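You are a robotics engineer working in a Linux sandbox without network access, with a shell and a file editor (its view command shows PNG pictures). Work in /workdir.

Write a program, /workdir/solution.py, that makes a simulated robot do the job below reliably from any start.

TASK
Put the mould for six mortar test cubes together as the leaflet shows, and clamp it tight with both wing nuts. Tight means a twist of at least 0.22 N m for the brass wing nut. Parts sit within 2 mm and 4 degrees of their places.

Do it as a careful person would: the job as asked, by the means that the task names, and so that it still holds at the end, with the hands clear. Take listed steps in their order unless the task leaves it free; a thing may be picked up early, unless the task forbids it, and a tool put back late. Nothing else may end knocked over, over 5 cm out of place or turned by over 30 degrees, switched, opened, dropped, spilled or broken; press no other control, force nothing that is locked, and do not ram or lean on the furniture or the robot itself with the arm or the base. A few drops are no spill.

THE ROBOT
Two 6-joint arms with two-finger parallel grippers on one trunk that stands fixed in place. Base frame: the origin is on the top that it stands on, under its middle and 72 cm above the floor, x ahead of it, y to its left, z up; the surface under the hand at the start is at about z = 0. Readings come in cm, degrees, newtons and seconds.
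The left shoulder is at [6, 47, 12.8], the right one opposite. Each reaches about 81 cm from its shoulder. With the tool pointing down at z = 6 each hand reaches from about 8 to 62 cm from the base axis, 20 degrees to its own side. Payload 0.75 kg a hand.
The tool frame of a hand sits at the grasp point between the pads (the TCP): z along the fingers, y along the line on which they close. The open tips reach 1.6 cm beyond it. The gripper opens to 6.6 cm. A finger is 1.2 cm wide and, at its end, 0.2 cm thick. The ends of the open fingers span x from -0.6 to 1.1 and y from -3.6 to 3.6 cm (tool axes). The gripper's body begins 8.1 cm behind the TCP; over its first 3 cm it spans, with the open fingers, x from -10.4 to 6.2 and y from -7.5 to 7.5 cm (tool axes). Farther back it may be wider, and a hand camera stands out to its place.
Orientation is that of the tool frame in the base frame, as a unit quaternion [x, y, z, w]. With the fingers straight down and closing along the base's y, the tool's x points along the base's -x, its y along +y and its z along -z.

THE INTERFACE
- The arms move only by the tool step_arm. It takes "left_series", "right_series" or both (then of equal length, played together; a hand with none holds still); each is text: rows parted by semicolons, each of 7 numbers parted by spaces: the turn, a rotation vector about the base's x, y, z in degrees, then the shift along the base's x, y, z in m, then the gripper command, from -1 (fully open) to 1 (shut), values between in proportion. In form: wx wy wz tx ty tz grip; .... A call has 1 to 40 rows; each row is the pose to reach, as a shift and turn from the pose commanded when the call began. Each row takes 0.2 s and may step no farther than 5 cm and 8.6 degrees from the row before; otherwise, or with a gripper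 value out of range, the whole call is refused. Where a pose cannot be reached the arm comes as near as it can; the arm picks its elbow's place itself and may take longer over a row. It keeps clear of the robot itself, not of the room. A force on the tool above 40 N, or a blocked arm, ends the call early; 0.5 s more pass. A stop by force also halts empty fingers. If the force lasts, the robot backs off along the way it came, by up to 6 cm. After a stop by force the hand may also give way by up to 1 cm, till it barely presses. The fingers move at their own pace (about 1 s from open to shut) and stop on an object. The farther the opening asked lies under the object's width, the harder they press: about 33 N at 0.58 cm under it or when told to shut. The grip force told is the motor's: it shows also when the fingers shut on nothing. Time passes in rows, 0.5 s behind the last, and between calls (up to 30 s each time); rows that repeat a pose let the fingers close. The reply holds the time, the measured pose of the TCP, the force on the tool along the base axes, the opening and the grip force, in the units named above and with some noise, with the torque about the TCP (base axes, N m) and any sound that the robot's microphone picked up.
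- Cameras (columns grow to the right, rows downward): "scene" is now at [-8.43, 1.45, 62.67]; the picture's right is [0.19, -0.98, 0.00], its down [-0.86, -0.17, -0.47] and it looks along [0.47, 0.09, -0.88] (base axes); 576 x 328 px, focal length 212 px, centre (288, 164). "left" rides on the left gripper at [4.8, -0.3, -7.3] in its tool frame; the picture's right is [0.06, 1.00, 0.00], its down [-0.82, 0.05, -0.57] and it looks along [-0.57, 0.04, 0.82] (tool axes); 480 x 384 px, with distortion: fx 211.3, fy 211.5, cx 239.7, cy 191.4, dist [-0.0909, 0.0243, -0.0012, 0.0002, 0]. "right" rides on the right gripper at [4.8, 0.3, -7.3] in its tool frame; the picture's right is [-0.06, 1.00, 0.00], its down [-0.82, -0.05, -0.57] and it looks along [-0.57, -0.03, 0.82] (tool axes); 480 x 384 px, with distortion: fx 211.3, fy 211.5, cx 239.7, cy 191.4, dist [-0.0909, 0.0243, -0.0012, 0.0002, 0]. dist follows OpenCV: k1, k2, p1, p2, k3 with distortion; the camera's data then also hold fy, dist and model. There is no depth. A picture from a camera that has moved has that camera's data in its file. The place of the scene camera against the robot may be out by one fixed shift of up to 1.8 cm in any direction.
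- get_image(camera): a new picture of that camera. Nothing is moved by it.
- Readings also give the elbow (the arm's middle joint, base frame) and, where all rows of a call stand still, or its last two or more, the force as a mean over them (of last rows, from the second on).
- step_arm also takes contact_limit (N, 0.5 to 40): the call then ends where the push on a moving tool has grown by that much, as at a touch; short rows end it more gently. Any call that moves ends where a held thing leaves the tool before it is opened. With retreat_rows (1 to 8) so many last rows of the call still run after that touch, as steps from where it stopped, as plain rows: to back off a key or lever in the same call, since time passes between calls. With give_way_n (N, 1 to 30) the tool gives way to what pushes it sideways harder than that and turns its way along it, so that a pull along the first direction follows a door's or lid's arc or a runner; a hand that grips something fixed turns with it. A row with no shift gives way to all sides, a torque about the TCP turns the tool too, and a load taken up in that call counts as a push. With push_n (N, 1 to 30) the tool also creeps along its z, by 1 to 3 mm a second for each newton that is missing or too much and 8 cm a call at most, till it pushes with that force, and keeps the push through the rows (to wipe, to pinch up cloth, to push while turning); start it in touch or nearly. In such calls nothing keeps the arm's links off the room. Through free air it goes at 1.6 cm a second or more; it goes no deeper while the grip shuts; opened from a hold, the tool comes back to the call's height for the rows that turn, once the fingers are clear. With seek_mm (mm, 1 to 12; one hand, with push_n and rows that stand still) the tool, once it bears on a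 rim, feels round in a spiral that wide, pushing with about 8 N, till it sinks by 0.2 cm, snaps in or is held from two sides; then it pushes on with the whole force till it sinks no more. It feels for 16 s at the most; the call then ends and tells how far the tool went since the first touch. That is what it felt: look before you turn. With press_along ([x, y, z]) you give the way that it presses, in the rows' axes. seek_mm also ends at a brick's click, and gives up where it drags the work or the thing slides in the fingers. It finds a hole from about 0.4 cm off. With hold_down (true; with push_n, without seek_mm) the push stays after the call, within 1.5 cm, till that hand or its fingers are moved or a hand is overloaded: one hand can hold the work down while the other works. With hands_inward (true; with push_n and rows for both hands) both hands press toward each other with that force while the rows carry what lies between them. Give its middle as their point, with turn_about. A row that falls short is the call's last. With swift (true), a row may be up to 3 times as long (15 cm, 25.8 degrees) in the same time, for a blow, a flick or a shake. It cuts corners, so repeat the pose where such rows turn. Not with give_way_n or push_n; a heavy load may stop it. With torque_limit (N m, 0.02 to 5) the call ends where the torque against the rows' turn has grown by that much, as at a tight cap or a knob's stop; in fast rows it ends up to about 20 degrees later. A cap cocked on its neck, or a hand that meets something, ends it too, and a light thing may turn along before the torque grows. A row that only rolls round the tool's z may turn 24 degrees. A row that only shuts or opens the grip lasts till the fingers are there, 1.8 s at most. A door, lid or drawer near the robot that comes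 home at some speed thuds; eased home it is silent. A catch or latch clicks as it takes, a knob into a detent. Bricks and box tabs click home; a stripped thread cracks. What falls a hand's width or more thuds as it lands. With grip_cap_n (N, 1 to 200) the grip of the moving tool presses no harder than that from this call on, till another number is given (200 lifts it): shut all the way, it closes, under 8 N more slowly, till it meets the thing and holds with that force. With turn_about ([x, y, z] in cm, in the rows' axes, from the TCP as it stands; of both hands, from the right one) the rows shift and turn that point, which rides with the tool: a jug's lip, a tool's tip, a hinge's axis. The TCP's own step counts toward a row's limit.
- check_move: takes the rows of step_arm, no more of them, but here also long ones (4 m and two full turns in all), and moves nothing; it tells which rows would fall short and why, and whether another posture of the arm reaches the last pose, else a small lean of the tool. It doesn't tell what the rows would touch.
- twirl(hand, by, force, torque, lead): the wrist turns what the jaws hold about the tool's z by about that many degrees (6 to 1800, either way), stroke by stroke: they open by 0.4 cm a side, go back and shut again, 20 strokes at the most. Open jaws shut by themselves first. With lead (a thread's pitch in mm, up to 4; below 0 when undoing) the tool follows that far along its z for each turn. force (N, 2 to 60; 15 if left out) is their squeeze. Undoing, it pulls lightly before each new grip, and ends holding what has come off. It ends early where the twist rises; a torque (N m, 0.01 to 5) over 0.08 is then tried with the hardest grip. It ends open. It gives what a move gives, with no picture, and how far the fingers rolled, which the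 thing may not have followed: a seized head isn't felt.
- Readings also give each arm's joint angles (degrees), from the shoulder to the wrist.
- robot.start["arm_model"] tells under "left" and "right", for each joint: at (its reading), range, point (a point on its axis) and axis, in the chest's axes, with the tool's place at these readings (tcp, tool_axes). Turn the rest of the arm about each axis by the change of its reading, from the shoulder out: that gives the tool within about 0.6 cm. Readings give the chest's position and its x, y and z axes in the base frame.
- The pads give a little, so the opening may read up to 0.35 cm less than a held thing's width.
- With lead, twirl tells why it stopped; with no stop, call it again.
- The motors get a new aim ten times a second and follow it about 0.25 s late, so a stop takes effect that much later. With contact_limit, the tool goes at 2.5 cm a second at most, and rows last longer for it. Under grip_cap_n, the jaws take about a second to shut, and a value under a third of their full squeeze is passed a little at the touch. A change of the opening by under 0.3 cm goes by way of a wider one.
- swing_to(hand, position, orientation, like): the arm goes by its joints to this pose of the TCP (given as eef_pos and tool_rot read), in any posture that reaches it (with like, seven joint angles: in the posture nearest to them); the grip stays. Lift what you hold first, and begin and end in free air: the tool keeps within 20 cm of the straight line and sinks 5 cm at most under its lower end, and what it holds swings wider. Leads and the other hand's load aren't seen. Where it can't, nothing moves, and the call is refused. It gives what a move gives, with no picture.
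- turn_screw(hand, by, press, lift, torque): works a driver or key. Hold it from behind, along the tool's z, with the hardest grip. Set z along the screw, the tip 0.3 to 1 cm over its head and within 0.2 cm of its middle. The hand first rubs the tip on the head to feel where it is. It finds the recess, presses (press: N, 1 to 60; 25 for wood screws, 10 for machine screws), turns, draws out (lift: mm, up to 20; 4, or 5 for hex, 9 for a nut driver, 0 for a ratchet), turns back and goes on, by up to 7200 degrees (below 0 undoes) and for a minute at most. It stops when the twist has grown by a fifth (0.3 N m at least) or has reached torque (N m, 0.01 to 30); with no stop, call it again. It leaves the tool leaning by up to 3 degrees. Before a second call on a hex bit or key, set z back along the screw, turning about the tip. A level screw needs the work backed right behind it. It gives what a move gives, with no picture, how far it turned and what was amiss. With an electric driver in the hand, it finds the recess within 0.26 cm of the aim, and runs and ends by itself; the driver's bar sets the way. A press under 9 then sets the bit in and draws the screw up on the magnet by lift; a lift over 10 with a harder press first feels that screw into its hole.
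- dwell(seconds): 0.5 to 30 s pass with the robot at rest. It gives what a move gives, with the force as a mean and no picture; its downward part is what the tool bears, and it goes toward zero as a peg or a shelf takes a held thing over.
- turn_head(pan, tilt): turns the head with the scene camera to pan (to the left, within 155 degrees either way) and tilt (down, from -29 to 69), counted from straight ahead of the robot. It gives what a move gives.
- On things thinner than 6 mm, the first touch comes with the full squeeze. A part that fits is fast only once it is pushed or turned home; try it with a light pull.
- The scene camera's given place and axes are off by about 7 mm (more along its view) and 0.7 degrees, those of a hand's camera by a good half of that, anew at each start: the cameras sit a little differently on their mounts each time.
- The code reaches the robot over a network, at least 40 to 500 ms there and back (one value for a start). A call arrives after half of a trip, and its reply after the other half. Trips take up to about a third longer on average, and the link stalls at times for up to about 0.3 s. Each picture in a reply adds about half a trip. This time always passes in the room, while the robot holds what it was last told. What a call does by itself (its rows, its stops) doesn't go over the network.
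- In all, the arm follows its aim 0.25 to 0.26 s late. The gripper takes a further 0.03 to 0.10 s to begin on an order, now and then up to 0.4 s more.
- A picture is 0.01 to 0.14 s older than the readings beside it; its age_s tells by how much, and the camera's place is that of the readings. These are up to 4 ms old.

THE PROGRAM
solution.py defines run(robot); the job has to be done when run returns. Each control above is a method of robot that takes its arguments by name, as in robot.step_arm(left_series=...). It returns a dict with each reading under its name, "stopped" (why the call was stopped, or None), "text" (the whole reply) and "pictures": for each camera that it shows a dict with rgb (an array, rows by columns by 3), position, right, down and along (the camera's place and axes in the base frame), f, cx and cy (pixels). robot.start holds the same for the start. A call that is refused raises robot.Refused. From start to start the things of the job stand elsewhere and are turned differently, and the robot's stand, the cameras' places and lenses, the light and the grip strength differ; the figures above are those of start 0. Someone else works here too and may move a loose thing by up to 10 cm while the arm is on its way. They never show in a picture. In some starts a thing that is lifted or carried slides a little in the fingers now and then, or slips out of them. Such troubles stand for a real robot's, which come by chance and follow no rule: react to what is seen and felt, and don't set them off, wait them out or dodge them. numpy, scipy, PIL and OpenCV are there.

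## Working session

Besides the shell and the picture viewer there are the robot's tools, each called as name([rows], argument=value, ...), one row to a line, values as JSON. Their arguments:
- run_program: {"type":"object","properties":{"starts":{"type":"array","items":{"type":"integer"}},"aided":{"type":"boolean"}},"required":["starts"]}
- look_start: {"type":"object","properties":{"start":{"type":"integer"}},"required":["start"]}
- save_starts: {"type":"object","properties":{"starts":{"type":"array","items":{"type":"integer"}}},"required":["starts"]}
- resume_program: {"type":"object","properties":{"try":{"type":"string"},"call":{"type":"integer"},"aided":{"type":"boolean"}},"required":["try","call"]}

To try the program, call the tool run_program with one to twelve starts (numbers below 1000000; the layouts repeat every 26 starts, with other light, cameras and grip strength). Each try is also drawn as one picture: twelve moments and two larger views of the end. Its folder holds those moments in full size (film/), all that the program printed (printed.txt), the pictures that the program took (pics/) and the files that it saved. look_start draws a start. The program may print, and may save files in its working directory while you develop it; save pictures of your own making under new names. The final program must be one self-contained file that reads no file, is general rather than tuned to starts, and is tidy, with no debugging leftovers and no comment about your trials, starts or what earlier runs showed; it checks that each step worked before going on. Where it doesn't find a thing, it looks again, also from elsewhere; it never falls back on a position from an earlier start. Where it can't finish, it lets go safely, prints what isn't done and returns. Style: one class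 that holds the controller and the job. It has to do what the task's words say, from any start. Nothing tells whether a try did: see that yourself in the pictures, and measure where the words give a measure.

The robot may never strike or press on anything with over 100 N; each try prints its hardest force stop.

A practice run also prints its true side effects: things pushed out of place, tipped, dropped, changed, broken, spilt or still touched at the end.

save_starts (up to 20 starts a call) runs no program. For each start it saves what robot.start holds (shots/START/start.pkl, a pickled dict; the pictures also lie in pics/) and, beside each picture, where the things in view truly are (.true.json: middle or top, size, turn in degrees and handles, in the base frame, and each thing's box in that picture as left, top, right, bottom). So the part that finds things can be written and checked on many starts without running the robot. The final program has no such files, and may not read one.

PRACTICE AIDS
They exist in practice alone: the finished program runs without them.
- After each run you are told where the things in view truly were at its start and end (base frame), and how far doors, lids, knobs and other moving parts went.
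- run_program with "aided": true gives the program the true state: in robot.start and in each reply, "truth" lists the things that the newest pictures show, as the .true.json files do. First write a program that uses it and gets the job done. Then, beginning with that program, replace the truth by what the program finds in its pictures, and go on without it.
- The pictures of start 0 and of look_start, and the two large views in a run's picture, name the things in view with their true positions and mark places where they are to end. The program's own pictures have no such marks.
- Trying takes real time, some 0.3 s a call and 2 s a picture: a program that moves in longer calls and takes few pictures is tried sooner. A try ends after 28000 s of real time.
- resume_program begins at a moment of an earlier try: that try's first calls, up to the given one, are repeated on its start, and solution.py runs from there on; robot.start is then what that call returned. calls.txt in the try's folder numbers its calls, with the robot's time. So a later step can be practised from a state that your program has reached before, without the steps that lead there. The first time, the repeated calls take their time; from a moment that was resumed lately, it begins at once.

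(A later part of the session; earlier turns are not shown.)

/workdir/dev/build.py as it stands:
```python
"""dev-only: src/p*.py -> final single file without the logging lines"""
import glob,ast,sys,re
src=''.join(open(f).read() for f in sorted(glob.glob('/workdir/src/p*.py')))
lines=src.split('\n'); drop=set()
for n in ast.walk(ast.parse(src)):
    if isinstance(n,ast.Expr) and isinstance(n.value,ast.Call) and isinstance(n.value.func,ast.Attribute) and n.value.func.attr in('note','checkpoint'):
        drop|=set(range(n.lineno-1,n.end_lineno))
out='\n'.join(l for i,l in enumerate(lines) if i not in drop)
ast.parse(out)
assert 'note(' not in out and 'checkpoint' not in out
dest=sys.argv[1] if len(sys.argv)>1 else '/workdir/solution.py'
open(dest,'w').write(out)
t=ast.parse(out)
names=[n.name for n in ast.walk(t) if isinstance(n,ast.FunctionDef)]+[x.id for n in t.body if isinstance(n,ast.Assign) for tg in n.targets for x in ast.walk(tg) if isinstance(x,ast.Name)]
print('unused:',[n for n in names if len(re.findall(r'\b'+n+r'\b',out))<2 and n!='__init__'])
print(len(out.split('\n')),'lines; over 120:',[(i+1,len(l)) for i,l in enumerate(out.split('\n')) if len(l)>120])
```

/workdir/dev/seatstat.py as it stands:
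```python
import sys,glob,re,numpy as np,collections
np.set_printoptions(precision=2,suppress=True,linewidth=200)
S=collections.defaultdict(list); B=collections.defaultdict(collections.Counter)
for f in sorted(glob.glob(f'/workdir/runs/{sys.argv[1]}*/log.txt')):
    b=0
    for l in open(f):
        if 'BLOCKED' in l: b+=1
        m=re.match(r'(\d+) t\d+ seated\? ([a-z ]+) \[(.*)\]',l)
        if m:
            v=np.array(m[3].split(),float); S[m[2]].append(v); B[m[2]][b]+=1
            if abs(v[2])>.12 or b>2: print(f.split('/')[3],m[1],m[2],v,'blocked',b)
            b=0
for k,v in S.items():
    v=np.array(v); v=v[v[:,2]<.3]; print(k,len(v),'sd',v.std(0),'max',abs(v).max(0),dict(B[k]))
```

```bash
cd /workdir; python3 dev/build.py; python3 dev/seatstat.py 034; grep -h -E 'LOST|plan|seated\?|chosen|make room' runs/034_start1000/log.txt | sed 's/  */ /g; s/\([ [-]\)0\./\1./g' | cut -c1-190
```

```text
unused: []
2014 lines; over 120: []
034_start1000 383 partition [ 0.01  0.01  0.08 -0.08 -0.01 -0.03] blocked 8
034_start1000 452 partition [-0.06 -0.01  0.06  0.14 -0.14  0.01] blocked 4
034_start1000 571 partition [ 0.19 -0.    2.95 -0.58  0.05 -0.08] blocked 10
034_start1000 696 partition [-0.04 -0.02  0.04  0.24 -0.03 -0.09] blocked 7
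034_start1000 782 partition [ 0.02  0.01  0.05 -0.21  0.03 -0.01] blocked 3
034_start1000 927 partition [ 0.01  0.02  0.09 -0.1   0.04 -0.04] blocked 5
034_start1000 1111 partition [-0.02 -0.02  0.01  0.04 -0.02  0.01] blocked 7
034_start1000 1218 partition [-0.03 -0.03  0.03  0.24 -0.13  0.1 ] blocked 9
034_start1001 217 partition [ 0.03 -0.01 -0.02  0.18  0.04  0.02] blocked 3
034_start1001 351 partition [-0.03 -0.01  0.03  0.34  0.01 -0.11] blocked 3
034_start1001 444 partition [ 0.04 -0.01  0.02  0.2   0.06  0.01] blocked 4
034_start1001 529 partition [ 0.02 -0.02 -0.01  0.16  0.04 -0.01] blocked 3
034_start1001 615 partition [-0.03  0.02 -0.01  0.2  -0.05 -0.  ] blocked 3
034_start1002 242 partition [-0.02  0.    0.06  0.2  -0.09  0.1 ] blocked 3
034_start1007 235 partition [0.06 0.02 0.04 0.31 0.09 0.04] blocked 4
034_start1007 333 partition [-0.14  0.03  2.67 -0.07 -0.08 -0.04] blocked 0
034_start1007 501 partition [-0.01 -0.    0.11  0.23 -0.09  0.03] blocked 5
034_start1007 606 partition [0.04 0.02 0.   0.25 0.06 0.05] blocked 5
middle wall 7 sd [0.04 0.04 0.02 0.11 0.15 0.04] max [0.05 0.07 0.06 0.18 0.28 0.15] {0: 7}
outer wall 14 sd [0.03 0.03 0.02 0.1  0.16 0.07] max [0.07 0.08 0.07 0.2  0.49 0.22] {0: 14}
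partition 40 sd [0.03 0.02 0.04 0.16 0.07 0.05] max [0.07 0.05 0.12 0.36 0.14 0.11] {8: 1, 4: 3, 10: 1, 0: 14, 7: 2, 3: 6, 5: 3, 9: 1, 1: 4, 2: 7}
yoke 6 sd [0.03 0.02 0.02 0.02 0.23 0.1 ] max [0.05 0.03 0.04 0.04 0.32 0.16] {0: 6}
26 t59 plan middle wall left .01 1.20 .00 left .01 1.20 .00 True [24.99 -.56 1.01]
55 t99 seated? middle wall [-.02 -.01 -.00 -.09 -.16 .03]
55 t99 plan outer wall left .09 1.20 .00 left .03 1.20 .00 True [18.79 -1.03 1.01]
72 t123 LOST outer wall 11 [25.93 27.46 9.55] ['move' 'play' 'play' 'send' 'send'] None
88 t155 chosen True .90 [ .01 .09 1.00 29.64 .01 1.00 -.09 29.51 -1.00 .01 .01 .70]
89 t155 plan outer wall left .00 5.00 24.00 right 14.99 1.20 24.00 True [31.21 -.24 .99]
139 t253 seated? outer wall [-.07 .01 .01 -.12 .41 .01]
139 t253 plan outer wall left .05 1.20 .00 left .06 1.20 .00 True [18.85 -1.06 1.01]
173 t302 seated? outer wall [ .02 -.08 .06 .20 .05 .06]
175 t304 plan partition right .26 5.50 .00 right .03 5.50 .00 True [28.65 -8.83 1.00]
193 t330 LOST partition 2 [ 19.37 -31.55 10.04] ['move' 'play' 'play' 'send' 'send'] None
209 t362 chosen True .85 [ -.97 .01 -.23 19.54 -.01 -1.00 -.01 -31.49 -.23 -.00 .97 1.06]
211 t362 plan partition right 13.06 5.50 .00 right .02 5.50 .00 True [28.57 -8.82 1.01]
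308 t517 plan partition left .00 5.50 .00 left .06 5.50 .00 True [27.86 2.34 1.00]
312 t527 LOST partition 2 [12.07 .00 .00] ['fit_partitions' 'fill' 'mount' 'fetch' 'take'] None
325 t552 chosen True .85 [ .06 -.06 1.00 10.75 -1.00 .00 .06 -.23 -.01 -1.00 -.06 .21]
326 t552 plan partition left .00 5.50 10 right .06 .60 10 True [28.58 -8.86 .99]
383 t673 seated? partition [ .01 .01 .08 -.08 -.01 -.03]
383 t673 plan partition right .37 5.50 .00 right .04 5.50 .00 True [28.23 -3.29 1.00]
452 t775 seated? partition [-.06 -.01 .06 .14 -.14 .01]
452 t775 plan partition right 3.31 5.50 .00 right 3.07 5.50 .00 True [27.87 2.31 1.00]
571 t941 seated? partition [ .19 -.00 2.95 -.58 .05 -.08]
571 t941 plan partition left .52 5.50 .00 left .06 5.50 .00 True [27.87 2.32 1.00]
605 t993 seated? partition [-.01 -.02 .03 -.23 -.03 .04]
605 t993 plan partition right 16.83 5.50 .00 right 18.02 5.50 .00 True [27.54 7.88 1.01]
696 t1121 seated? partition [-.04 -.02 .04 .24 -.03 -.09]
696 t1121 plan partition right .14 5.50 .00 right .02 5.50 .00 True [22.44 -9.22 1.01]
748 t1206 plan partition left .00 5.50 .00 left .01 5.50 .00 True [21.69 1.96 1.02]
782 t1268 seated? partition [ .02 .01 .05 -.21 .03 -.01]
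782 t1268 plan partition right .21 5.50 .00 right .02 5.50 .00 True [22.39 -9.19 1.02]
853 t1381 plan partition left .00 5.50 .00 left .03 5.50 .00 True [21.36 7.57 1.02]
856 t1390 LOST partition 7 [12.05 .06 .00] ['fit_partitions' 'fill' 'mount' 'fetch' 'take'] None
869 t1417 chosen True .83 [-.03 -.09 1.00 11.58 1.00 -.04 .03 .08 .03 1.00 .09 .59]
870 t1417 plan partition left 2.15 5.50 10 right .12 .60 10 True [22.36 -9.23 1.02]
927 t1529 seated? partition [ .01 .02 .09 -.10 .04 -.04]
927 t1529 plan partition right 1.84 5.50 .00 right .10 5.50 .00 True [22.05 -3.61 1.02]
931 t1540 LOST partition 8 [ 27.43 -23.16 .42] ['fit_partitions' 'fill' 'mount' 'fetch' 'take'] None
945 t1571 chosen True .85 [ -1.00 -.00 .01 27.44 .00 -1.00 -.01 -23.16 .01 -.01 1.00 .35]
946 t1571 plan partition right .97 5.50 .00 right .02 5.50 .00 True [22.04 -3.60 1.01]
1038 t1719 plan partition left .00 5.50 .00 left .04 5.50 .00 True [21.34 7.57 1.02]
1043 t1731 LOST partition 8 [11.76 .22 -.00] ['fit_partitions' 'fill' 'mount' 'fetch' 'take'] None
1056 t1756 chosen True .84 [-.03 -.19 .98 11.29 1.00 .01 .03 .03 -.02 .98 .19 .05]
1057 t1756 plan partition left 4.16 5.50 10 right .11 .60 10 True [22.04 -3.65 1.04]
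1111 t1862 seated? partition [-.02 -.02 .01 .04 -.02 .01]
1111 t1862 plan partition right 12.14 5.50 .00 right 11.98 5.50 .00 True [21.37 7.56 1.02]
1218 t2019 seated? partition [-.03 -.03 .03 .24 -.13 .10]
```

```bash
cd /workdir; cmp solution.py dev/final_b.py && echo same; grep -c -E 'note\(|checkpoint|/workdir|open\(' solution.py
```

```text
same
0
```

run_program(starts=[1010,1011,1012,1013,1014,1015,1016,1017,1018,1019,1020,1021])

```text
start 1010: the program ran to its end; ended at 1646 s after 857 calls; force stops 0; side effects: none; picture: runs/035_start1010/film.png
truly, at the start (base frame, cm): mould base middle [30.6, -0.2, 4.1], turned -95.0 degrees; outer mould wall middle [16.9, 25.2, 2.5], turned -100.0 degrees; outer mould wall middle [27.9, 33.3, 2.5], turned -77.0 degrees; middle mould wall middle [35.4, 34.4, 2.5], turned -90.0 degrees; mould partition middle [24.2, -18.7, 2.9], turned -90.0 degrees; mould partition middle [24.2, -22.9, 2.9], turned -90.0 degrees; mould partition middle [24.2, -27.1, 2.9], turned -90.0 degrees; mould partition middle [24.2, -31.3, 2.9], turned -90.0 degrees; mould partition middle [32.8, -18.7, 2.9], turned -90.0 degrees; mould partition middle [32.8, -22.9, 2.9], turned -90.0 degrees; mould partition middle [32.8, -27.1, 2.9], turned -90.0 degrees; mould partition middle [32.8, -31.3, 2.9], turned -90.0 degrees; mould yoke middle [29.1, -37.0, 0.9], turned -95.0 degrees; mould yoke middle [46.2, -31.4, 0.9], turned -77.0 degrees; brass wing nut middle [31.5, 17.7, 1.2], turned -115.0 degrees; brass wing nut middle [22.1, 28.3, 1.2], turned -84.0 degrees
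truly, at the end (base frame, cm): mould base middle [30.6, -0.2, 4.1], turned -95.0 degrees; outer mould wall middle [36.8, -0.7, 3.5], turned 85.0 degrees; outer mould wall middle [24.4, 0.3, 3.5], turned -95.0 degrees; middle mould wall middle [30.6, -0.3, 3.5], turned -95.0 degrees; mould partition middle [34.4, 7.9, 3.5], turned -95.0 degrees; mould partition middle [33.9, 2.3, 3.5], turned -95.0 degrees; mould partition middle [33.4, -3.3, 3.5], turned -95.0 degrees; mould partition middle [33.0, -8.9, 3.5], turned -95.0 degrees; mould partition middle [28.2, 8.4, 3.5], turned -95.0 degrees; mould partition middle [27.8, 2.8, 3.5], turned -95.0 degrees; mould partition middle [27.3, -2.8, 3.5], turned -95.0 degrees; mould partition middle [26.8, -8.3, 3.5], turned -95.0 degrees; mould yoke middle [29.7, -11.0, 6.1], turned -94.0 degrees; mould yoke middle [31.6, 10.6, 6.1], turned 85.0 degrees; brass wing nut middle [29.7, -11.0, 8.1], turned -174.0 degrees; brass wing nut middle [31.6, 10.5, 8.1], turned 131.0 degrees
The mould is put together and both wing nuts are tight.

start 1011: the program ran to its end; ended at 1418 s after 816 calls; force stops 0; side effects: none; picture: runs/035_start1011/film.png
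truly, at the start (base frame, cm): mould base middle [29.6, -1.1, 4.1], turned -97.0 degrees; outer mould wall middle [27.8, 31.4, 2.5], turned -99.0 degrees; outer mould wall middle [34.4, 33.8, 2.5], turned -87.0 degrees; middle mould wall middle [40.1, 25.9, 2.5], turned -92.0 degrees; mould partition middle [24.2, -18.7, 2.9], turned -90.0 degrees; mould partition middle [24.2, -22.9, 2.9], turned -90.0 degrees; mould partition middle [24.2, -27.1, 2.9], turned -90.0 degrees; mould partition middle [24.2, -31.3, 2.9], turned -90.0 degrees; mould partition middle [32.8, -18.7, 2.9], turned -90.0 degrees; mould partition middle [32.8, -22.9, 2.9], turned -90.0 degrees; mould partition middle [32.8, -27.1, 2.9], turned -90.0 degrees; mould partition middle [32.8, -31.3, 2.9], turned -90.0 degrees; mould yoke middle [29.8, -36.3, 0.9], turned -87.0 degrees; mould yoke middle [38.4, -43.6, 0.9], turned -79.0 degrees; brass wing nut middle [11.8, 8.3, 1.2], turned -58.0 degrees; brass wing nut middle [14.1, 24.6, 1.2], turned -93.0 degrees
truly, at the end (base frame, cm): mould base middle [29.6, -1.2, 4.1], turned -97.0 degrees; outer mould wall middle [35.8, -1.9, 3.5], turned 83.0 degrees; outer mould wall middle [23.5, -0.5, 3.5], turned -97.0 degrees; middle mould wall middle [29.6, -1.2, 3.5], turned -97.0 degrees; mould partition middle [33.7, 6.8, 3.5], turned -97.0 degrees; mould partition middle [33.1, 1.2, 3.5], turned -97.0 degrees; mould partition middle [32.4, -4.4, 3.5], turned -97.0 degrees; mould partition middle [31.7, -9.9, 3.5], turned -97.0 degrees; mould partition middle [27.5, 7.5, 3.5], turned -97.0 degrees; mould partition middle [26.9, 2.0, 3.5], turned -97.0 degrees; mould partition middle [26.2, -3.6, 3.5], turned -97.0 degrees; mould partition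 middle [25.6, -9.2, 3.5], turned -97.0 degrees; mould yoke middle [28.4, -11.9, 6.1], turned -97.0 degrees; mould yoke middle [30.8, 9.6, 6.1], turned 83.0 degrees; brass wing nut middle [30.8, 9.6, 8.1], turned 115.0 degrees; brass wing nut middle [28.3, -11.9, 8.1], turned -63.0 degrees
The mould is put together and both wing nuts are tight.

start 1012: the program ran to its end; ended at 1435 s after 813 calls; force stops 0; side effects: none; picture: runs/035_start1012/film.png
truly, at the start (base frame, cm): mould base middle [25.5, 10.6, 4.1], turned -85.0 degrees; outer mould wall middle [26.3, 39.6, 2.5], turned -86.0 degrees; outer mould wall middle [34.7, 39.8, 2.5], turned -90.0 degrees; middle mould wall middle [48.5, 36.3, 2.5], turned -99.0 degrees; mould partition middle [24.2, -8.7, 2.9], turned -90.0 degrees; mould partition middle [24.2, -12.9, 2.9], turned -90.0 degrees; mould partition middle [24.2, -17.1, 2.9], turned -90.0 degrees; mould partition middle [24.2, -21.3, 2.9], turned -90.0 degrees; mould partition middle [32.8, -8.7, 2.9], turned -90.0 degrees; mould partition middle [32.8, -12.9, 2.9], turned -90.0 degrees; mould partition middle [32.8, -17.1, 2.9], turned -90.0 degrees; mould partition middle [32.8, -21.3, 2.9], turned -90.0 degrees; mould yoke middle [26.9, -28.0, 0.9], turned -94.0 degrees; mould yoke middle [21.1, -36.1, 0.9], turned -109.0 degrees; brass wing nut middle [19.4, 29.0, 1.2], turned -99.0 degrees; brass wing nut middle [18.6, 40.4, 1.2], turned -120.0 degrees
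truly, at the end (base frame, cm): mould base middle [25.5, 10.6, 4.1], turned -86.0 degrees; outer mould wall middle [31.7, 11.0, 3.5], turned 94.0 degrees; outer mould wall middle [19.3, 10.1, 3.5], turned -86.0 degrees; middle mould wall middle [25.5, 10.5, 3.5], turned -85.0 degrees; mould partition middle [27.9, 19.1, 3.5], turned -86.0 degrees; mould partition middle [28.4, 13.6, 3.5], turned -85.0 degrees; mould partition middle [28.9, 8.0, 3.5], turned -86.0 degrees; mould partition middle [29.3, 2.4, 3.5], turned -85.0 degrees; mould partition middle [21.7, 18.7, 3.5], turned -86.0 degrees; mould partition middle [22.2, 13.1, 3.5], turned -86.0 degrees; mould partition middle [22.6, 7.5, 3.5], turned -85.0 degrees; mould partition middle [23.1, 1.9, 3.5], turned -85.0 degrees; mould yoke middle [24.6, 21.4, 6.1], turned 95.0 degrees; mould yoke middle [26.4, -0.2, 6.1], turned 94.0 degrees; brass wing nut middle [24.6, 21.3, 8.1], turned 129.0 degrees; brass wing nut middle [26.3, -0.2, 8.1], turned 165.0 degrees
The mould is put together and both wing nuts are tight.

start 1013: the program ran to its end; ended at 1414 s after 796 calls; force stops 0; side effects: none; picture: runs/035_start1013/film.png
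truly, at the start (base frame, cm): mould base middle [26.9, 0.9, 4.1], turned -82.0 degrees; outer mould wall middle [28.4, 32.4, 2.5], turned -86.0 degrees; outer mould wall middle [42.8, 30.2, 2.5], turned -90.0 degrees; middle mould wall middle [47.0, 28.3, 2.5], turned -83.0 degrees; mould partition middle [24.2, -18.7, 2.9], turned -90.0 degrees; mould partition middle [24.2, -22.9, 2.9], turned -90.0 degrees; mould partition middle [24.2, -27.1, 2.9], turned -90.0 degrees; mould partition middle [24.2, -31.3, 2.9], turned -90.0 degrees; mould partition middle [32.8, -18.7, 2.9], turned -90.0 degrees; mould partition middle [32.8, -22.9, 2.9], turned -90.0 degrees; mould partition middle [32.8, -27.1, 2.9], turned -90.0 degrees; mould partition middle [32.8, -31.3, 2.9], turned -90.0 degrees; mould yoke middle [27.1, -37.3, 0.9], turned -85.0 degrees; mould yoke middle [25.0, -44.3, 0.9], turned -94.0 degrees; brass wing nut middle [17.7, 21.3, 1.2], turned -111.0 degrees; brass wing nut middle [10.1, 23.2, 1.2], turned -111.0 degrees
truly, at the end (base frame, cm): mould base middle [26.9, 0.9, 4.1], turned -82.0 degrees; outer mould wall middle [33.1, 1.8, 3.5], turned 98.0 degrees; outer mould wall middle [20.8, 0.0, 3.5], turned -82.0 degrees; middle mould wall middle [26.9, 0.9, 3.5], turned -82.0 degrees; mould partition middle [28.8, 9.7, 3.5], turned -82.0 degrees; mould partition middle [29.6, 4.1, 3.5], turned -82.0 degrees; mould partition middle [30.4, -1.4, 3.5], turned -82.0 degrees; mould partition middle [31.2, -7.0, 3.5], turned -82.0 degrees; mould partition middle [22.7, 8.8, 3.5], turned -82.0 degrees; mould partition middle [23.4, 3.2, 3.5], turned -82.0 degrees; mould partition middle [24.2, -2.3, 3.5], turned -82.0 degrees; mould partition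 middle [25.0, -7.9, 3.5], turned -82.0 degrees; mould yoke middle [25.4, 11.6, 6.1], turned 98.0 degrees; mould yoke middle [28.4, -9.8, 6.1], turned -82.0 degrees; brass wing nut middle [25.4, 11.6, 8.1], turned 145.0 degrees; brass wing nut middle [28.4, -9.8, 8.1], turned -89.0 degrees
The mould is put together and both wing nuts are tight.

start 1014: the program ran to its end; ended at 1530 s after 895 calls; force stops 0; side effects: none; picture: runs/035_start1014/film.png
truly, at the start (base frame, cm): mould base middle [27.7, 5.7, 4.1], turned -86.0 degrees; outer mould wall middle [23.7, 33.4, 2.5], turned -95.0 degrees; outer mould wall middle [28.0, 35.4, 2.5], turned -93.0 degrees; middle mould wall middle [36.3, 34.4, 2.5], turned -87.0 degrees; mould partition middle [19.2, -13.7, 2.9], turned -90.0 degrees; mould partition middle [19.2, -17.9, 2.9], turned -90.0 degrees; mould partition middle [19.2, -22.1, 2.9], turned -90.0 degrees; mould partition middle [19.2, -26.3, 2.9], turned -90.0 degrees; mould partition middle [27.8, -13.7, 2.9], turned -90.0 degrees; mould partition middle [27.8, -17.9, 2.9], turned -90.0 degrees; mould partition middle [27.8, -22.1, 2.9], turned -90.0 degrees; mould partition middle [27.8, -26.3, 2.9], turned -90.0 degrees; mould yoke middle [16.0, -32.6, 0.9], turned -95.0 degrees; mould yoke middle [33.3, -36.9, 0.9], turned -66.0 degrees; brass wing nut middle [12.1, 17.9, 1.2], turned -114.0 degrees; brass wing nut middle [12.4, 34.5, 1.2], turned -118.0 degrees
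truly, at the end (base frame, cm): mould base middle [27.7, 5.7, 4.1], turned -86.0 degrees; outer mould wall middle [33.9, 6.1, 3.5], turned 94.0 degrees; outer mould wall middle [21.5, 5.2, 3.5], turned -86.0 degrees; middle mould wall middle [27.7, 5.7, 3.5], turned -86.0 degrees; mould partition middle [30.2, 14.3, 3.5], turned -86.0 degrees; mould partition middle [30.6, 8.7, 3.5], turned -86.0 degrees; mould partition middle [31.0, 3.1, 3.5], turned -86.0 degrees; mould partition middle [31.4, -2.5, 3.5], turned -86.0 degrees; mould partition middle [24.1, 13.8, 3.5], turned -86.0 degrees; mould partition middle [24.4, 8.2, 3.5], turned -86.0 degrees; mould partition middle [24.9, 2.6, 3.5], turned -86.0 degrees; mould partition middle [25.2, -2.9, 3.5], turned -86.0 degrees; mould yoke middle [28.5, -5.1, 6.1], turned 94.0 degrees; mould yoke middle [27.0, 16.4, 6.1], turned 94.0 degrees; brass wing nut middle [28.5, -5.1, 8.1], turned 128.0 degrees; brass wing nut middle [27.0, 16.5, 8.1], turned 114.0 degrees
The mould is put together and both wing nuts are tight.

start 1015: the program ran to its end; ended at 1528 s after 884 calls; force stops 0; side effects: none; picture: runs/035_start1015/film.png
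truly, at the start (base frame, cm): mould base middle [20.7, -1.4, 4.1], turned -90.0 degrees; outer mould wall middle [24.0, 27.5, 2.5], turned -90.0 degrees; outer mould wall middle [39.0, 18.4, 2.5], turned -97.0 degrees; middle mould wall middle [27.9, 32.7, 2.5], turned -89.0 degrees; mould partition middle [19.2, -18.7, 2.9], turned -90.0 degrees; mould partition middle [19.2, -22.9, 2.9], turned -90.0 degrees; mould partition middle [19.2, -27.1, 2.9], turned -90.0 degrees; mould partition middle [19.2, -31.3, 2.9], turned -90.0 degrees; mould partition middle [27.8, -18.7, 2.9], turned -90.0 degrees; mould partition middle [27.8, -22.9, 2.9], turned -90.0 degrees; mould partition middle [27.8, -27.1, 2.9], turned -90.0 degrees; mould partition middle [27.8, -31.3, 2.9], turned -90.0 degrees; mould yoke middle [21.1, -36.4, 0.9], turned -94.0 degrees; mould yoke middle [25.2, -47.5, 0.9], turned -101.0 degrees; brass wing nut middle [10.4, 20.7, 1.2], turned -127.0 degrees; brass wing nut middle [4.6, 19.2, 1.2], turned -126.0 degrees
truly, at the end (base frame, cm): mould base middle [20.7, -1.3, 4.1], turned -90.0 degrees; outer mould wall middle [14.5, -1.3, 3.5], turned -90.0 degrees; outer mould wall middle [26.9, -1.3, 3.5], turned 90.0 degrees; middle mould wall middle [20.7, -1.3, 3.5], turned -90.0 degrees; mould partition middle [23.8, 7.1, 3.5], turned -89.0 degrees; mould partition middle [23.8, 1.5, 3.5], turned -90.0 degrees; mould partition middle [23.8, -4.1, 3.5], turned -90.0 degrees; mould partition middle [23.9, -9.7, 3.5], turned -90.0 degrees; mould partition middle [17.6, 7.1, 3.5], turned -90.0 degrees; mould partition middle [17.7, 1.4, 3.5], turned -90.0 degrees; mould partition middle [17.6, -4.1, 3.5], turned -90.0 degrees; mould partition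 middle [17.7, -9.7, 3.5], turned -90.0 degrees; mould yoke middle [20.6, 9.5, 6.1], turned 90.0 degrees; mould yoke middle [20.7, -12.1, 6.1], turned -90.0 degrees; brass wing nut middle [20.6, 9.5, 8.1], turned -130.0 degrees; brass wing nut middle [20.8, -12.1, 8.1], turned 79.0 degrees
The mould is put together and both wing nuts are tight.

start 1016: the program ran to its end; ended at 1463 s after 823 calls; force stops 0; side effects: none; picture: runs/035_start1016/film.png
truly, at the start (base frame, cm): mould base middle [31.6, -0.7, 4.1], turned -97.0 degrees; outer mould wall middle [27.0, 31.5, 2.5], turned -92.0 degrees; outer mould wall middle [42.4, 29.1, 2.5], turned -83.0 degrees; middle mould wall middle [33.1, 30.8, 2.5], turned -86.0 degrees; mould partition middle [24.2, -18.7, 2.9], turned -90.0 degrees; mould partition middle [24.2, -22.9, 2.9], turned -90.0 degrees; mould partition middle [24.2, -27.1, 2.9], turned -90.0 degrees; mould partition middle [24.2, -31.3, 2.9], turned -90.0 degrees; mould partition middle [32.8, -18.7, 2.9], turned -90.0 degrees; mould partition middle [32.8, -22.9, 2.9], turned -90.0 degrees; mould partition middle [32.8, -27.1, 2.9], turned -90.0 degrees; mould partition middle [32.8, -31.3, 2.9], turned -90.0 degrees; mould yoke middle [39.1, -37.5, 0.9], turned -89.0 degrees; mould yoke middle [35.5, -46.6, 0.9], turned -102.0 degrees; brass wing nut middle [13.6, 15.9, 1.2], turned -112.0 degrees; brass wing nut middle [19.0, 18.8, 1.2], turned -76.0 degrees
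truly, at the end (base frame, cm): mould base middle [31.6, -0.7, 4.1], turned -97.0 degrees; outer mould wall middle [25.5, 0.1, 3.5], turned -97.0 degrees; outer mould wall middle [37.8, -1.5, 3.5], turned 83.0 degrees; middle mould wall middle [31.6, -0.7, 3.5], turned -98.0 degrees; mould partition middle [35.7, 7.3, 3.5], turned -97.0 degrees; mould partition middle [35.1, 1.7, 3.5], turned -97.0 degrees; mould partition middle [34.4, -3.9, 3.5], turned -97.0 degrees; mould partition middle [33.7, -9.4, 3.5], turned -97.0 degrees; mould partition middle [29.7, 8.0, 3.5], turned -98.0 degrees; mould partition middle [28.9, 2.5, 3.5], turned -98.0 degrees; mould partition middle [28.2, -3.1, 3.5], turned -97.0 degrees; mould partition middle [27.5, -8.6, 3.5], turned -97.0 degrees; mould yoke middle [33.0, 10.0, 6.1], turned 83.0 degrees; mould yoke middle [30.2, -11.4, 6.1], turned -98.0 degrees; brass wing nut middle [30.2, -11.4, 8.1], turned -167.0 degrees; brass wing nut middle [32.9, 10.0, 8.1], turned -65.0 degrees
The mould is put together and both wing nuts are tight.

start 1017: the program ran to its end; ended at 1342 s after 807 calls; force stops 0; side effects: none; picture: runs/035_start1017/film.png
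truly, at the start (base frame, cm): mould base middle [26.0, -0.3, 4.1], turned -81.0 degrees; outer mould wall middle [21.9, 30.3, 2.5], turned -92.0 degrees; outer mould wall middle [37.4, 28.4, 2.5], turned -88.0 degrees; middle mould wall middle [31.0, 33.8, 2.5], turned -107.0 degrees; mould partition middle [19.2, -18.7, 2.9], turned -90.0 degrees; mould partition middle [19.2, -22.9, 2.9], turned -90.0 degrees; mould partition middle [19.2, -27.1, 2.9], turned -90.0 degrees; mould partition middle [19.2, -31.3, 2.9], turned -90.0 degrees; mould partition middle [27.8, -18.7, 2.9], turned -90.0 degrees; mould partition middle [27.8, -22.9, 2.9], turned -90.0 degrees; mould partition middle [27.8, -27.1, 2.9], turned -90.0 degrees; mould partition middle [27.8, -31.3, 2.9], turned -90.0 degrees; mould yoke middle [20.7, -38.1, 0.9], turned -94.0 degrees; mould yoke middle [37.5, -44.0, 0.9], turned -80.0 degrees; brass wing nut middle [10.4, 8.6, 1.2], turned -56.0 degrees; brass wing nut middle [6.7, 20.5, 1.2], turned -82.0 degrees
truly, at the end (base frame, cm): mould base middle [26.0, -0.3, 4.1], turned -81.0 degrees; outer mould wall middle [32.2, 0.7, 3.5], turned 99.0 degrees; outer mould wall middle [20.0, -1.3, 3.5], turned -81.0 degrees; middle mould wall middle [26.1, -0.3, 3.5], turned -80.0 degrees; mould partition middle [27.8, 8.5, 3.5], turned -81.0 degrees; mould partition middle [28.6, 2.9, 3.5], turned -81.0 degrees; mould partition middle [29.6, -2.6, 3.5], turned -81.0 degrees; mould partition middle [30.5, -8.1, 3.5], turned -81.0 degrees; mould partition middle [21.6, 7.5, 3.5], turned -81.0 degrees; mould partition middle [22.5, 1.9, 3.5], turned -81.0 degrees; mould partition middle [23.5, -3.6, 3.5], turned -81.0 degrees; mould partition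 middle [24.5, -9.1, 3.5], turned -81.0 degrees; mould yoke middle [27.8, -11.0, 6.1], turned -81.0 degrees; mould yoke middle [24.3, 10.4, 6.1], turned 99.0 degrees; brass wing nut middle [24.3, 10.4, 8.1], turned 83.0 degrees; brass wing nut middle [27.8, -10.9, 8.1], turned 151.0 degrees
The mould is put together and both wing nuts are tight.

start 1018: the program ran to its end; ended at 1289 s after 748 calls; force stops 0; side effects: none; picture: runs/035_start1018/film.png
truly, at the start (base frame, cm): mould base middle [25.5, 10.5, 4.1], turned -99.0 degrees; outer mould wall middle [41.5, 35.2, 2.5], turned -89.0 degrees; outer mould wall middle [29.2, 41.5, 2.5], turned -104.0 degrees; middle mould wall middle [45.7, 29.1, 2.5], turned -90.0 degrees; mould partition middle [24.2, -8.7, 2.9], turned -90.0 degrees; mould partition middle [24.2, -12.9, 2.9], turned -90.0 degrees; mould partition middle [24.2, -17.1, 2.9], turned -90.0 degrees; mould partition middle [24.2, -21.3, 2.9], turned -90.0 degrees; mould partition middle [32.8, -8.7, 2.9], turned -90.0 degrees; mould partition middle [32.8, -12.9, 2.9], turned -90.0 degrees; mould partition middle [32.8, -17.1, 2.9], turned -90.0 degrees; mould partition middle [32.8, -21.3, 2.9], turned -90.0 degrees; mould yoke middle [32.3, -27.2, 0.9], turned -88.0 degrees; mould yoke middle [35.0, -33.5, 0.9], turned -82.0 degrees; brass wing nut middle [12.4, 26.2, 1.2], turned -73.0 degrees; brass wing nut middle [21.0, 40.8, 1.2], turned -127.0 degrees
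truly, at the end (base frame, cm): mould base middle [25.5, 10.5, 4.1], turned -99.0 degrees; outer mould wall middle [31.6, 9.5, 3.5], turned 81.0 degrees; outer mould wall middle [19.3, 11.5, 3.5], turned -99.0 degrees; middle mould wall middle [25.5, 10.5, 3.5], turned -99.0 degrees; mould partition middle [29.9, 18.3, 3.5], turned -99.0 degrees; mould partition middle [29.0, 12.8, 3.5], turned -98.0 degrees; mould partition middle [28.0, 7.3, 3.5], turned -99.0 degrees; mould partition middle [27.3, 1.7, 3.5], turned -99.0 degrees; mould partition middle [23.8, 19.3, 3.5], turned -99.0 degrees; mould partition middle [22.9, 13.8, 3.5], turned -99.0 degrees; mould partition middle [21.9, 8.2, 3.5], turned -99.0 degrees; mould partition middle [21.1, 2.7, 3.5], turned -99.0 degrees; mould yoke middle [27.2, 21.2, 6.1], turned 81.0 degrees; mould yoke middle [23.8, -0.1, 6.1], turned -99.0 degrees; brass wing nut middle [23.8, -0.2, 8.1], turned -48.0 degrees; brass wing nut middle [27.2, 21.2, 8.1], turned 113.0 degrees
The mould is put together and both wing nuts are tight.

start 1019: the program ran to its end; ended at 1456 s after 843 calls; force stops 0; side effects: none; picture: runs/035_start1019/film.png
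truly, at the start (base frame, cm): mould base middle [30.4, 0.2, 4.1], turned -103.0 degrees; outer mould wall middle [25.8, 29.6, 2.5], turned -93.0 degrees; outer mould wall middle [32.7, 29.2, 2.5], turned -89.0 degrees; middle mould wall middle [44.8, 27.6, 2.5], turned -60.0 degrees; mould partition middle [24.2, -18.7, 2.9], turned -90.0 degrees; mould partition middle [24.2, -22.9, 2.9], turned -90.0 degrees; mould partition middle [24.2, -27.1, 2.9], turned -90.0 degrees; mould partition middle [24.2, -31.3, 2.9], turned -90.0 degrees; mould partition middle [32.8, -18.7, 2.9], turned -90.0 degrees; mould partition middle [32.8, -22.9, 2.9], turned -90.0 degrees; mould partition middle [32.8, -27.1, 2.9], turned -90.0 degrees; mould partition middle [32.8, -31.3, 2.9], turned -90.0 degrees; mould yoke middle [28.0, -38.1, 0.9], turned -84.0 degrees; mould yoke middle [24.7, -45.7, 0.9], turned -113.0 degrees; brass wing nut middle [15.5, 17.0, 1.2], turned -118.0 degrees; brass wing nut middle [10.3, 21.4, 1.2], turned -99.0 degrees
truly, at the end (base frame, cm): mould base middle [30.4, 0.2, 4.1], turned -103.0 degrees; outer mould wall middle [36.4, -1.1, 3.5], turned 77.0 degrees; outer mould wall middle [24.3, 1.6, 3.5], turned -103.0 degrees; middle mould wall middle [30.4, 0.2, 3.5], turned -103.0 degrees; mould partition middle [35.3, 7.7, 3.5], turned -103.0 degrees; mould partition middle [34.0, 2.3, 3.5], turned -103.0 degrees; mould partition middle [32.8, -3.2, 3.5], turned -103.0 degrees; mould partition middle [31.6, -8.6, 3.5], turned -103.0 degrees; mould partition middle [29.2, 9.1, 3.5], turned -103.0 degrees; mould partition middle [27.9, 3.6, 3.5], turned -103.0 degrees; mould partition middle [26.7, -1.8, 3.5], turned -102.0 degrees;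 mould partition middle [25.5, -7.3, 3.5], turned -103.0 degrees; mould yoke middle [32.8, 10.7, 6.1], turned 78.0 degrees; mould yoke middle [28.1, -10.3, 6.1], turned -103.0 degrees; brass wing nut middle [32.8, 10.7, 8.1], turned 158.0 degrees; brass wing nut middle [28.0, -10.3, 8.1], turned 75.0 degrees
The mould is put together and both wing nuts are tight.

start 1020: the program ran to its end; ended at 1396 s after 841 calls; force stops 0; side effects: none; picture: runs/035_start1020/film.png
truly, at the start (base frame, cm): mould base middle [27.8, 9.2, 4.1], turned -89.0 degrees; outer mould wall middle [29.5, 42.0, 2.5], turned -94.0 degrees; outer mould wall middle [45.8, 38.1, 2.5], turned -95.0 degrees; middle mould wall middle [37.5, 36.9, 2.5], turned -86.0 degrees; mould partition middle [24.2, -8.7, 2.9], turned -90.0 degrees; mould partition middle [24.2, -12.9, 2.9], turned -90.0 degrees; mould partition middle [24.2, -17.1, 2.9], turned -90.0 degrees; mould partition middle [24.2, -21.3, 2.9], turned -90.0 degrees; mould partition middle [32.8, -8.7, 2.9], turned -90.0 degrees; mould partition middle [32.8, -12.9, 2.9], turned -90.0 degrees; mould partition middle [32.8, -17.1, 2.9], turned -90.0 degrees; mould partition middle [32.8, -21.3, 2.9], turned -90.0 degrees; mould yoke middle [36.7, -27.5, 0.9], turned -94.0 degrees; mould yoke middle [41.6, -33.9, 0.9], turned -98.0 degrees; brass wing nut middle [23.9, 30.5, 1.2], turned -84.0 degrees; brass wing nut middle [11.8, 26.0, 1.2], turned -95.0 degrees
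truly, at the end (base frame, cm): mould base middle [27.8, 9.2, 4.1], turned -89.0 degrees; outer mould wall middle [34.0, 9.2, 3.5], turned 91.0 degrees; outer mould wall middle [21.6, 9.1, 3.5], turned -89.0 degrees; middle mould wall middle [27.8, 9.2, 3.5], turned -89.0 degrees; mould partition middle [30.8, 17.6, 3.5], turned -90.0 degrees; mould partition middle [30.8, 12.0, 3.5], turned -89.0 degrees; mould partition middle [30.9, 6.4, 3.5], turned -90.0 degrees; mould partition middle [31.0, 0.8, 3.5], turned -89.0 degrees; mould partition middle [24.6, 17.6, 3.5], turned -89.0 degrees; mould partition middle [24.7, 12.0, 3.5], turned -89.0 degrees; mould partition middle [24.8, 6.4, 3.5], turned -90.0 degrees; mould partition middle [24.9, 0.8, 3.5], turned -89.0 degrees; mould yoke middle [27.9, -1.5, 6.1], turned -89.0 degrees; mould yoke middle [27.7, 20.1, 6.1], turned 91.0 degrees; brass wing nut middle [27.7, 20.0, 8.1], turned 130.0 degrees; brass wing nut middle [27.9, -1.6, 8.1], turned 83.0 degrees
The mould is put together and both wing nuts are tight.

start 1021: the program ran to its end; ended at 1635 s after 813 calls; force stops 0; side effects: none; picture: runs/035_start1021/film.png
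truly, at the start (base frame, cm): mould base middle [31.4, -0.3, 4.1], turned -96.0 degrees; outer mould wall middle [28.9, 30.4, 2.5], turned -87.0 degrees; outer mould wall middle [41.6, 29.7, 2.5], turned -86.0 degrees; middle mould wall middle [49.3, 27.7, 2.5], turned -78.0 degrees; mould partition middle [24.2, -18.7, 2.9], turned -90.0 degrees; mould partition middle [24.2, -22.9, 2.9], turned -90.0 degrees; mould partition middle [24.2, -27.1, 2.9], turned -90.0 degrees; mould partition middle [24.2, -31.3, 2.9], turned -90.0 degrees; mould partition middle [32.8, -18.7, 2.9], turned -90.0 degrees; mould partition middle [32.8, -22.9, 2.9], turned -90.0 degrees; mould partition middle [32.8, -27.1, 2.9], turned -90.0 degrees; mould partition middle [32.8, -31.3, 2.9], turned -90.0 degrees; mould yoke middle [32.3, -38.1, 0.9], turned -91.0 degrees; mould yoke middle [37.9, -44.0, 0.9], turned -90.0 degrees; brass wing nut middle [18.4, 14.6, 1.2], turned -113.0 degrees; brass wing nut middle [14.7, 20.6, 1.2], turned -52.0 degrees
truly, at the end (base frame, cm): mould base middle [31.4, -0.3, 4.1], turned -96.0 degrees; outer mould wall middle [37.5, -1.0, 3.5], turned 84.0 degrees; outer mould wall middle [25.2, 0.4, 3.5], turned -97.0 degrees; middle mould wall middle [31.4, -0.3, 3.5], turned -96.0 degrees; mould partition middle [35.4, 7.7, 3.5], turned -97.0 degrees; mould partition middle [34.7, 2.1, 3.5], turned -97.0 degrees; mould partition middle [34.2, -3.4, 3.5], turned -97.0 degrees; mould partition middle [33.5, -9.0, 3.5], turned -97.0 degrees; mould partition middle [29.2, 8.4, 3.5], turned -96.0 degrees; mould partition middle [28.6, 2.9, 3.5], turned -96.0 degrees; mould partition middle [28.0, -2.7, 3.5], turned -96.0 degrees; mould partition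 middle [27.4, -8.3, 3.5], turned -97.0 degrees; mould yoke middle [32.6, 10.4, 6.1], turned 84.0 degrees; mould yoke middle [30.2, -11.0, 6.1], turned -96.0 degrees; brass wing nut middle [30.2, -11.0, 8.1], turned -61.0 degrees; brass wing nut middle [32.6, 10.4, 8.1], turned -64.0 degrees
The mould is put together and both wing nuts are tight.
```

```bash
cd /workdir; cat > dev/endcheck.py <<'E'
import numpy as np,sys
from scipy.optimize import minimize_scalar
def check(name,text):
    v=np.array(text.replace(',',' ').split(),float).reshape(-1,3); b=v[0]; P=v[1:]
    S=[[(-6.2,0),(6.2,0)]]*2+[[(0,0)]]+[[(x,y) for x in(3.1,-3.1) for y in(-8.4,-2.8,2.8,8.4)]]*8+[[(0,10.8),(0,-10.8)]]*4
    def err(yaw):
        a=np.radians(yaw+90); R=np.array([[np.cos(a),np.sin(a)],[-np.sin(a),np.cos(a)]])
        return np.array([np.linalg.norm(np.array(s)-R@(p[:2]-b[:2]),axis=1).min() for p,s in zip(P,S)])
    y=minimize_scalar(lambda y:(err(y)**2).sum(),bounds=(b[2]-.5,b[2]+.5),method='bounded').x
    print(name,'max offset mm %.1f'%(10*err(y).max()),'max turn %.1f'%abs((P[:13,2]-y+90)%180-90).max())
if __name__=='__main__':
    for l in sys.stdin:
        if l.strip(): check(*l.split(':'))
E
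python3 dev/endcheck.py <<'E'
1010:30.6 -.2 -95,36.8 -.7 85,24.4 .3 -95,30.6 -.3 -95,34.4 7.9 -95,33.9 2.3 -95,33.4 -3.3 -95,33 -8.9 -95,28.2 8.4 -95,27.8 2.8 -95,27.3 -2.8 -95,26.8 -8.3 -95,29.7 -11 -94,31.6 10.6 85,29.7 -11 0,31.6 10.5 0
1011:29.6 -1.2 -97,35.8 -1.9 83,23.5 -.5 -97,29.6 -1.2 -97,33.7 6.8 -97,33.1 1.2 -97,32.4 -4.4 -97,31.7 -9.9 -97,27.5 7.5 -97,26.9 2 -97,26.2 -3.6 -97,25.6 -9.2 -97,28.4 -11.9 -97,30.8 9.6 83,30.8 9.6 0,28.3 -11.9 0
1012:25.5 10.6 -86,31.7 11 94,19.3 10.1 -86,25.5 10.5 -85,27.9 19.1 -86,28.4 13.6 -85,28.9 8 -86,29.3 2.4 -85,21.7 18.7 -86,22.2 13.1 -86,22.6 7.5 -85,23.1 1.9 -85,24.6 21.4 95,26.4 -.2 94,24.6 21.3 0,26.3 -.2 0
1013:26.9 .9 -82,33.1 1.8 98,20.8 0 -82,26.9 .9 -82,28.8 9.7 -82,29.6 4.1 -82,30.4 -1.4 -82,31.2 -7 -82,22.7 8.8 -82,23.4 3.2 -82,24.2 -2.3 -82,25 -7.9 -82,25.4 11.6 98,28.4 -9.8 -82,25.4 11.6 0,28.4 -9.8 0
1014:27.7 5.7 -86,33.9 6.1 94,21.5 5.2 -86,27.7 5.7 -86,30.2 14.3 -86,30.6 8.7 -86,31 3.1 -86,31.4 -2.5 -86,24.1 13.8 -86,24.4 8.2 -86,24.9 2.6 -86,25.2 -2.9 -86,28.5 -5.1 94,27 16.4 94,28.5 -5.1 0,27 16.5 0
1015:20.7 -1.3 -90,14.5 -1.3 -90,26.9 -1.3 90,20.7 -1.3 -90,23.8 7.1 -89,23.8 1.5 -90,23.8 -4.1 -90,23.9 -9.7 -90,17.6 7.1 -90,17.7 1.4 -90,17.6 -4.1 -90,17.7 -9.7 -90,20.6 9.5 90,20.7 -12.1 -90,20.6 9.5 0,20.8 -12.1 0
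1016:31.6 -.7 -97,25.5 .1 -97,37.8 -1.5 83,31.6 -.7 -98,35.7 7.3 -97,35.1 1.7 -97,34.4 -3.9 -97,33.7 -9.4 -97,29.7 8 -98,28.9 2.5 -98,28.2 -3.1 -97,27.5 -8.6 -97,33 10 83,30.2 -11.4 -98,30.2 -11.4 0,32.9 10 0
1017:26 -.3 -81,32.2 .7 99,20 -1.3 -81,26.1 -.3 -80,27.8 8.5 -81,28.6 2.9 -81,29.6 -2.6 -81,30.5 -8.1 -81,21.6 7.5 -81,22.5 1.9 -81,23.5 -3.6 -81,24.5 -9.1 -81,27.8 -11 -81,24.3 10.4 99,24.3 10.4 0,27.8 -10.9 0
1018:25.5 10.5 -99,31.6 9.5 81,19.3 11.5 -99,25.5 10.5 -99,29.9 18.3 -99,29 12.8 -98,28 7.3 -99,27.3 1.7 -99,23.8 19.3 -99,22.9 13.8 -99,21.9 8.2 -99,21.1 2.7 -99,27.2 21.2 81,23.8 -.1 -99,23.8 -.2 0,27.2 21.2 0
1019:30.4 .2 -103,36.4 -1.1 77,24.3 1.6 -103,30.4 .2 -103,35.3 7.7 -103,34 2.3 -103,32.8 -3.2 -103,31.6 -8.6 -103,29.2 9.1 -103,27.9 3.6 -103,26.7 -1.8 -102,25.5 -7.3 -103,32.8 10.7 78,28.1 -10.3 -103,32.8 10.7 0,28 -10.3 0
1020:27.8 9.2 -89,34 9.2 91,21.6 9.1 -89,27.8 9.2 -89,30.8 17.6 -90,30.8 12 -89,30.9 6.4 -90,31 .8 -89,24.6 17.6 -89,24.7 12 -89,24.8 6.4 -90,24.9 .8 -89,27.9 -1.5 -89,27.7 20.1 91,27.7 20 0,27.9 -1.6 0
1021:31.4 -.3 -96,37.5 -1 84,25.2 .4 -97,31.4 -.3 -96,35.4 7.7 -97,34.7 2.1 -97,34.2 -3.4 -97,33.5 -9 -97,29.2 8.4 -96,28.6 2.9 -96,28 -2.7 -96,27.4 -8.3 -97,32.6 10.4 84,30.2 -11 -96,30.2 -11 0,32.6 10.4 0
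E
for r in runs/035_*; do echo $r $(grep turn_head $r/calls.txt | awk '{print $1}' | tr '\n' ' ') ; done; sed -n 1,6p runs/035_start1010/calls.txt | cut -c1-200
```

```text
1010 max offset mm 1.0 max turn 0.9
1011 max offset mm 1.0 max turn 0.4
1012 max offset mm 1.2 max turn 0.5
1013 max offset mm 0.7 max turn 0.1
1014 max offset mm 1.3 max turn 0.0
1015 max offset mm 1.4 max turn 0.7
1016 max offset mm 1.1 max turn 0.7
1017 max offset mm 1.8 max turn 0.6
1018 max offset mm 1.3 max turn 1.1
1019 max offset mm 0.9 max turn 0.7
1020 max offset mm 1.2 max turn 0.6
1021 max offset mm 1.0 max turn 0.6
runs/035_start1010 5
runs/035_start1011 5
runs/035_start1012 5
runs/035_start1013 5
runs/035_start1014 5
runs/035_start1015 5 422 424
runs/035_start1016 5 397 400
runs/035_start1017 5
runs/035_start1018 5
runs/035_start1019 5
runs/035_start1020 5 436 438 455 457
runs/035_start1021 5
1 0.9 s swing_to
2 1.9 s swing_to
3 5.0 s step_arm
4 7.8 s step_arm
5 9.1 s turn_head
6 9.3 s get_image
```

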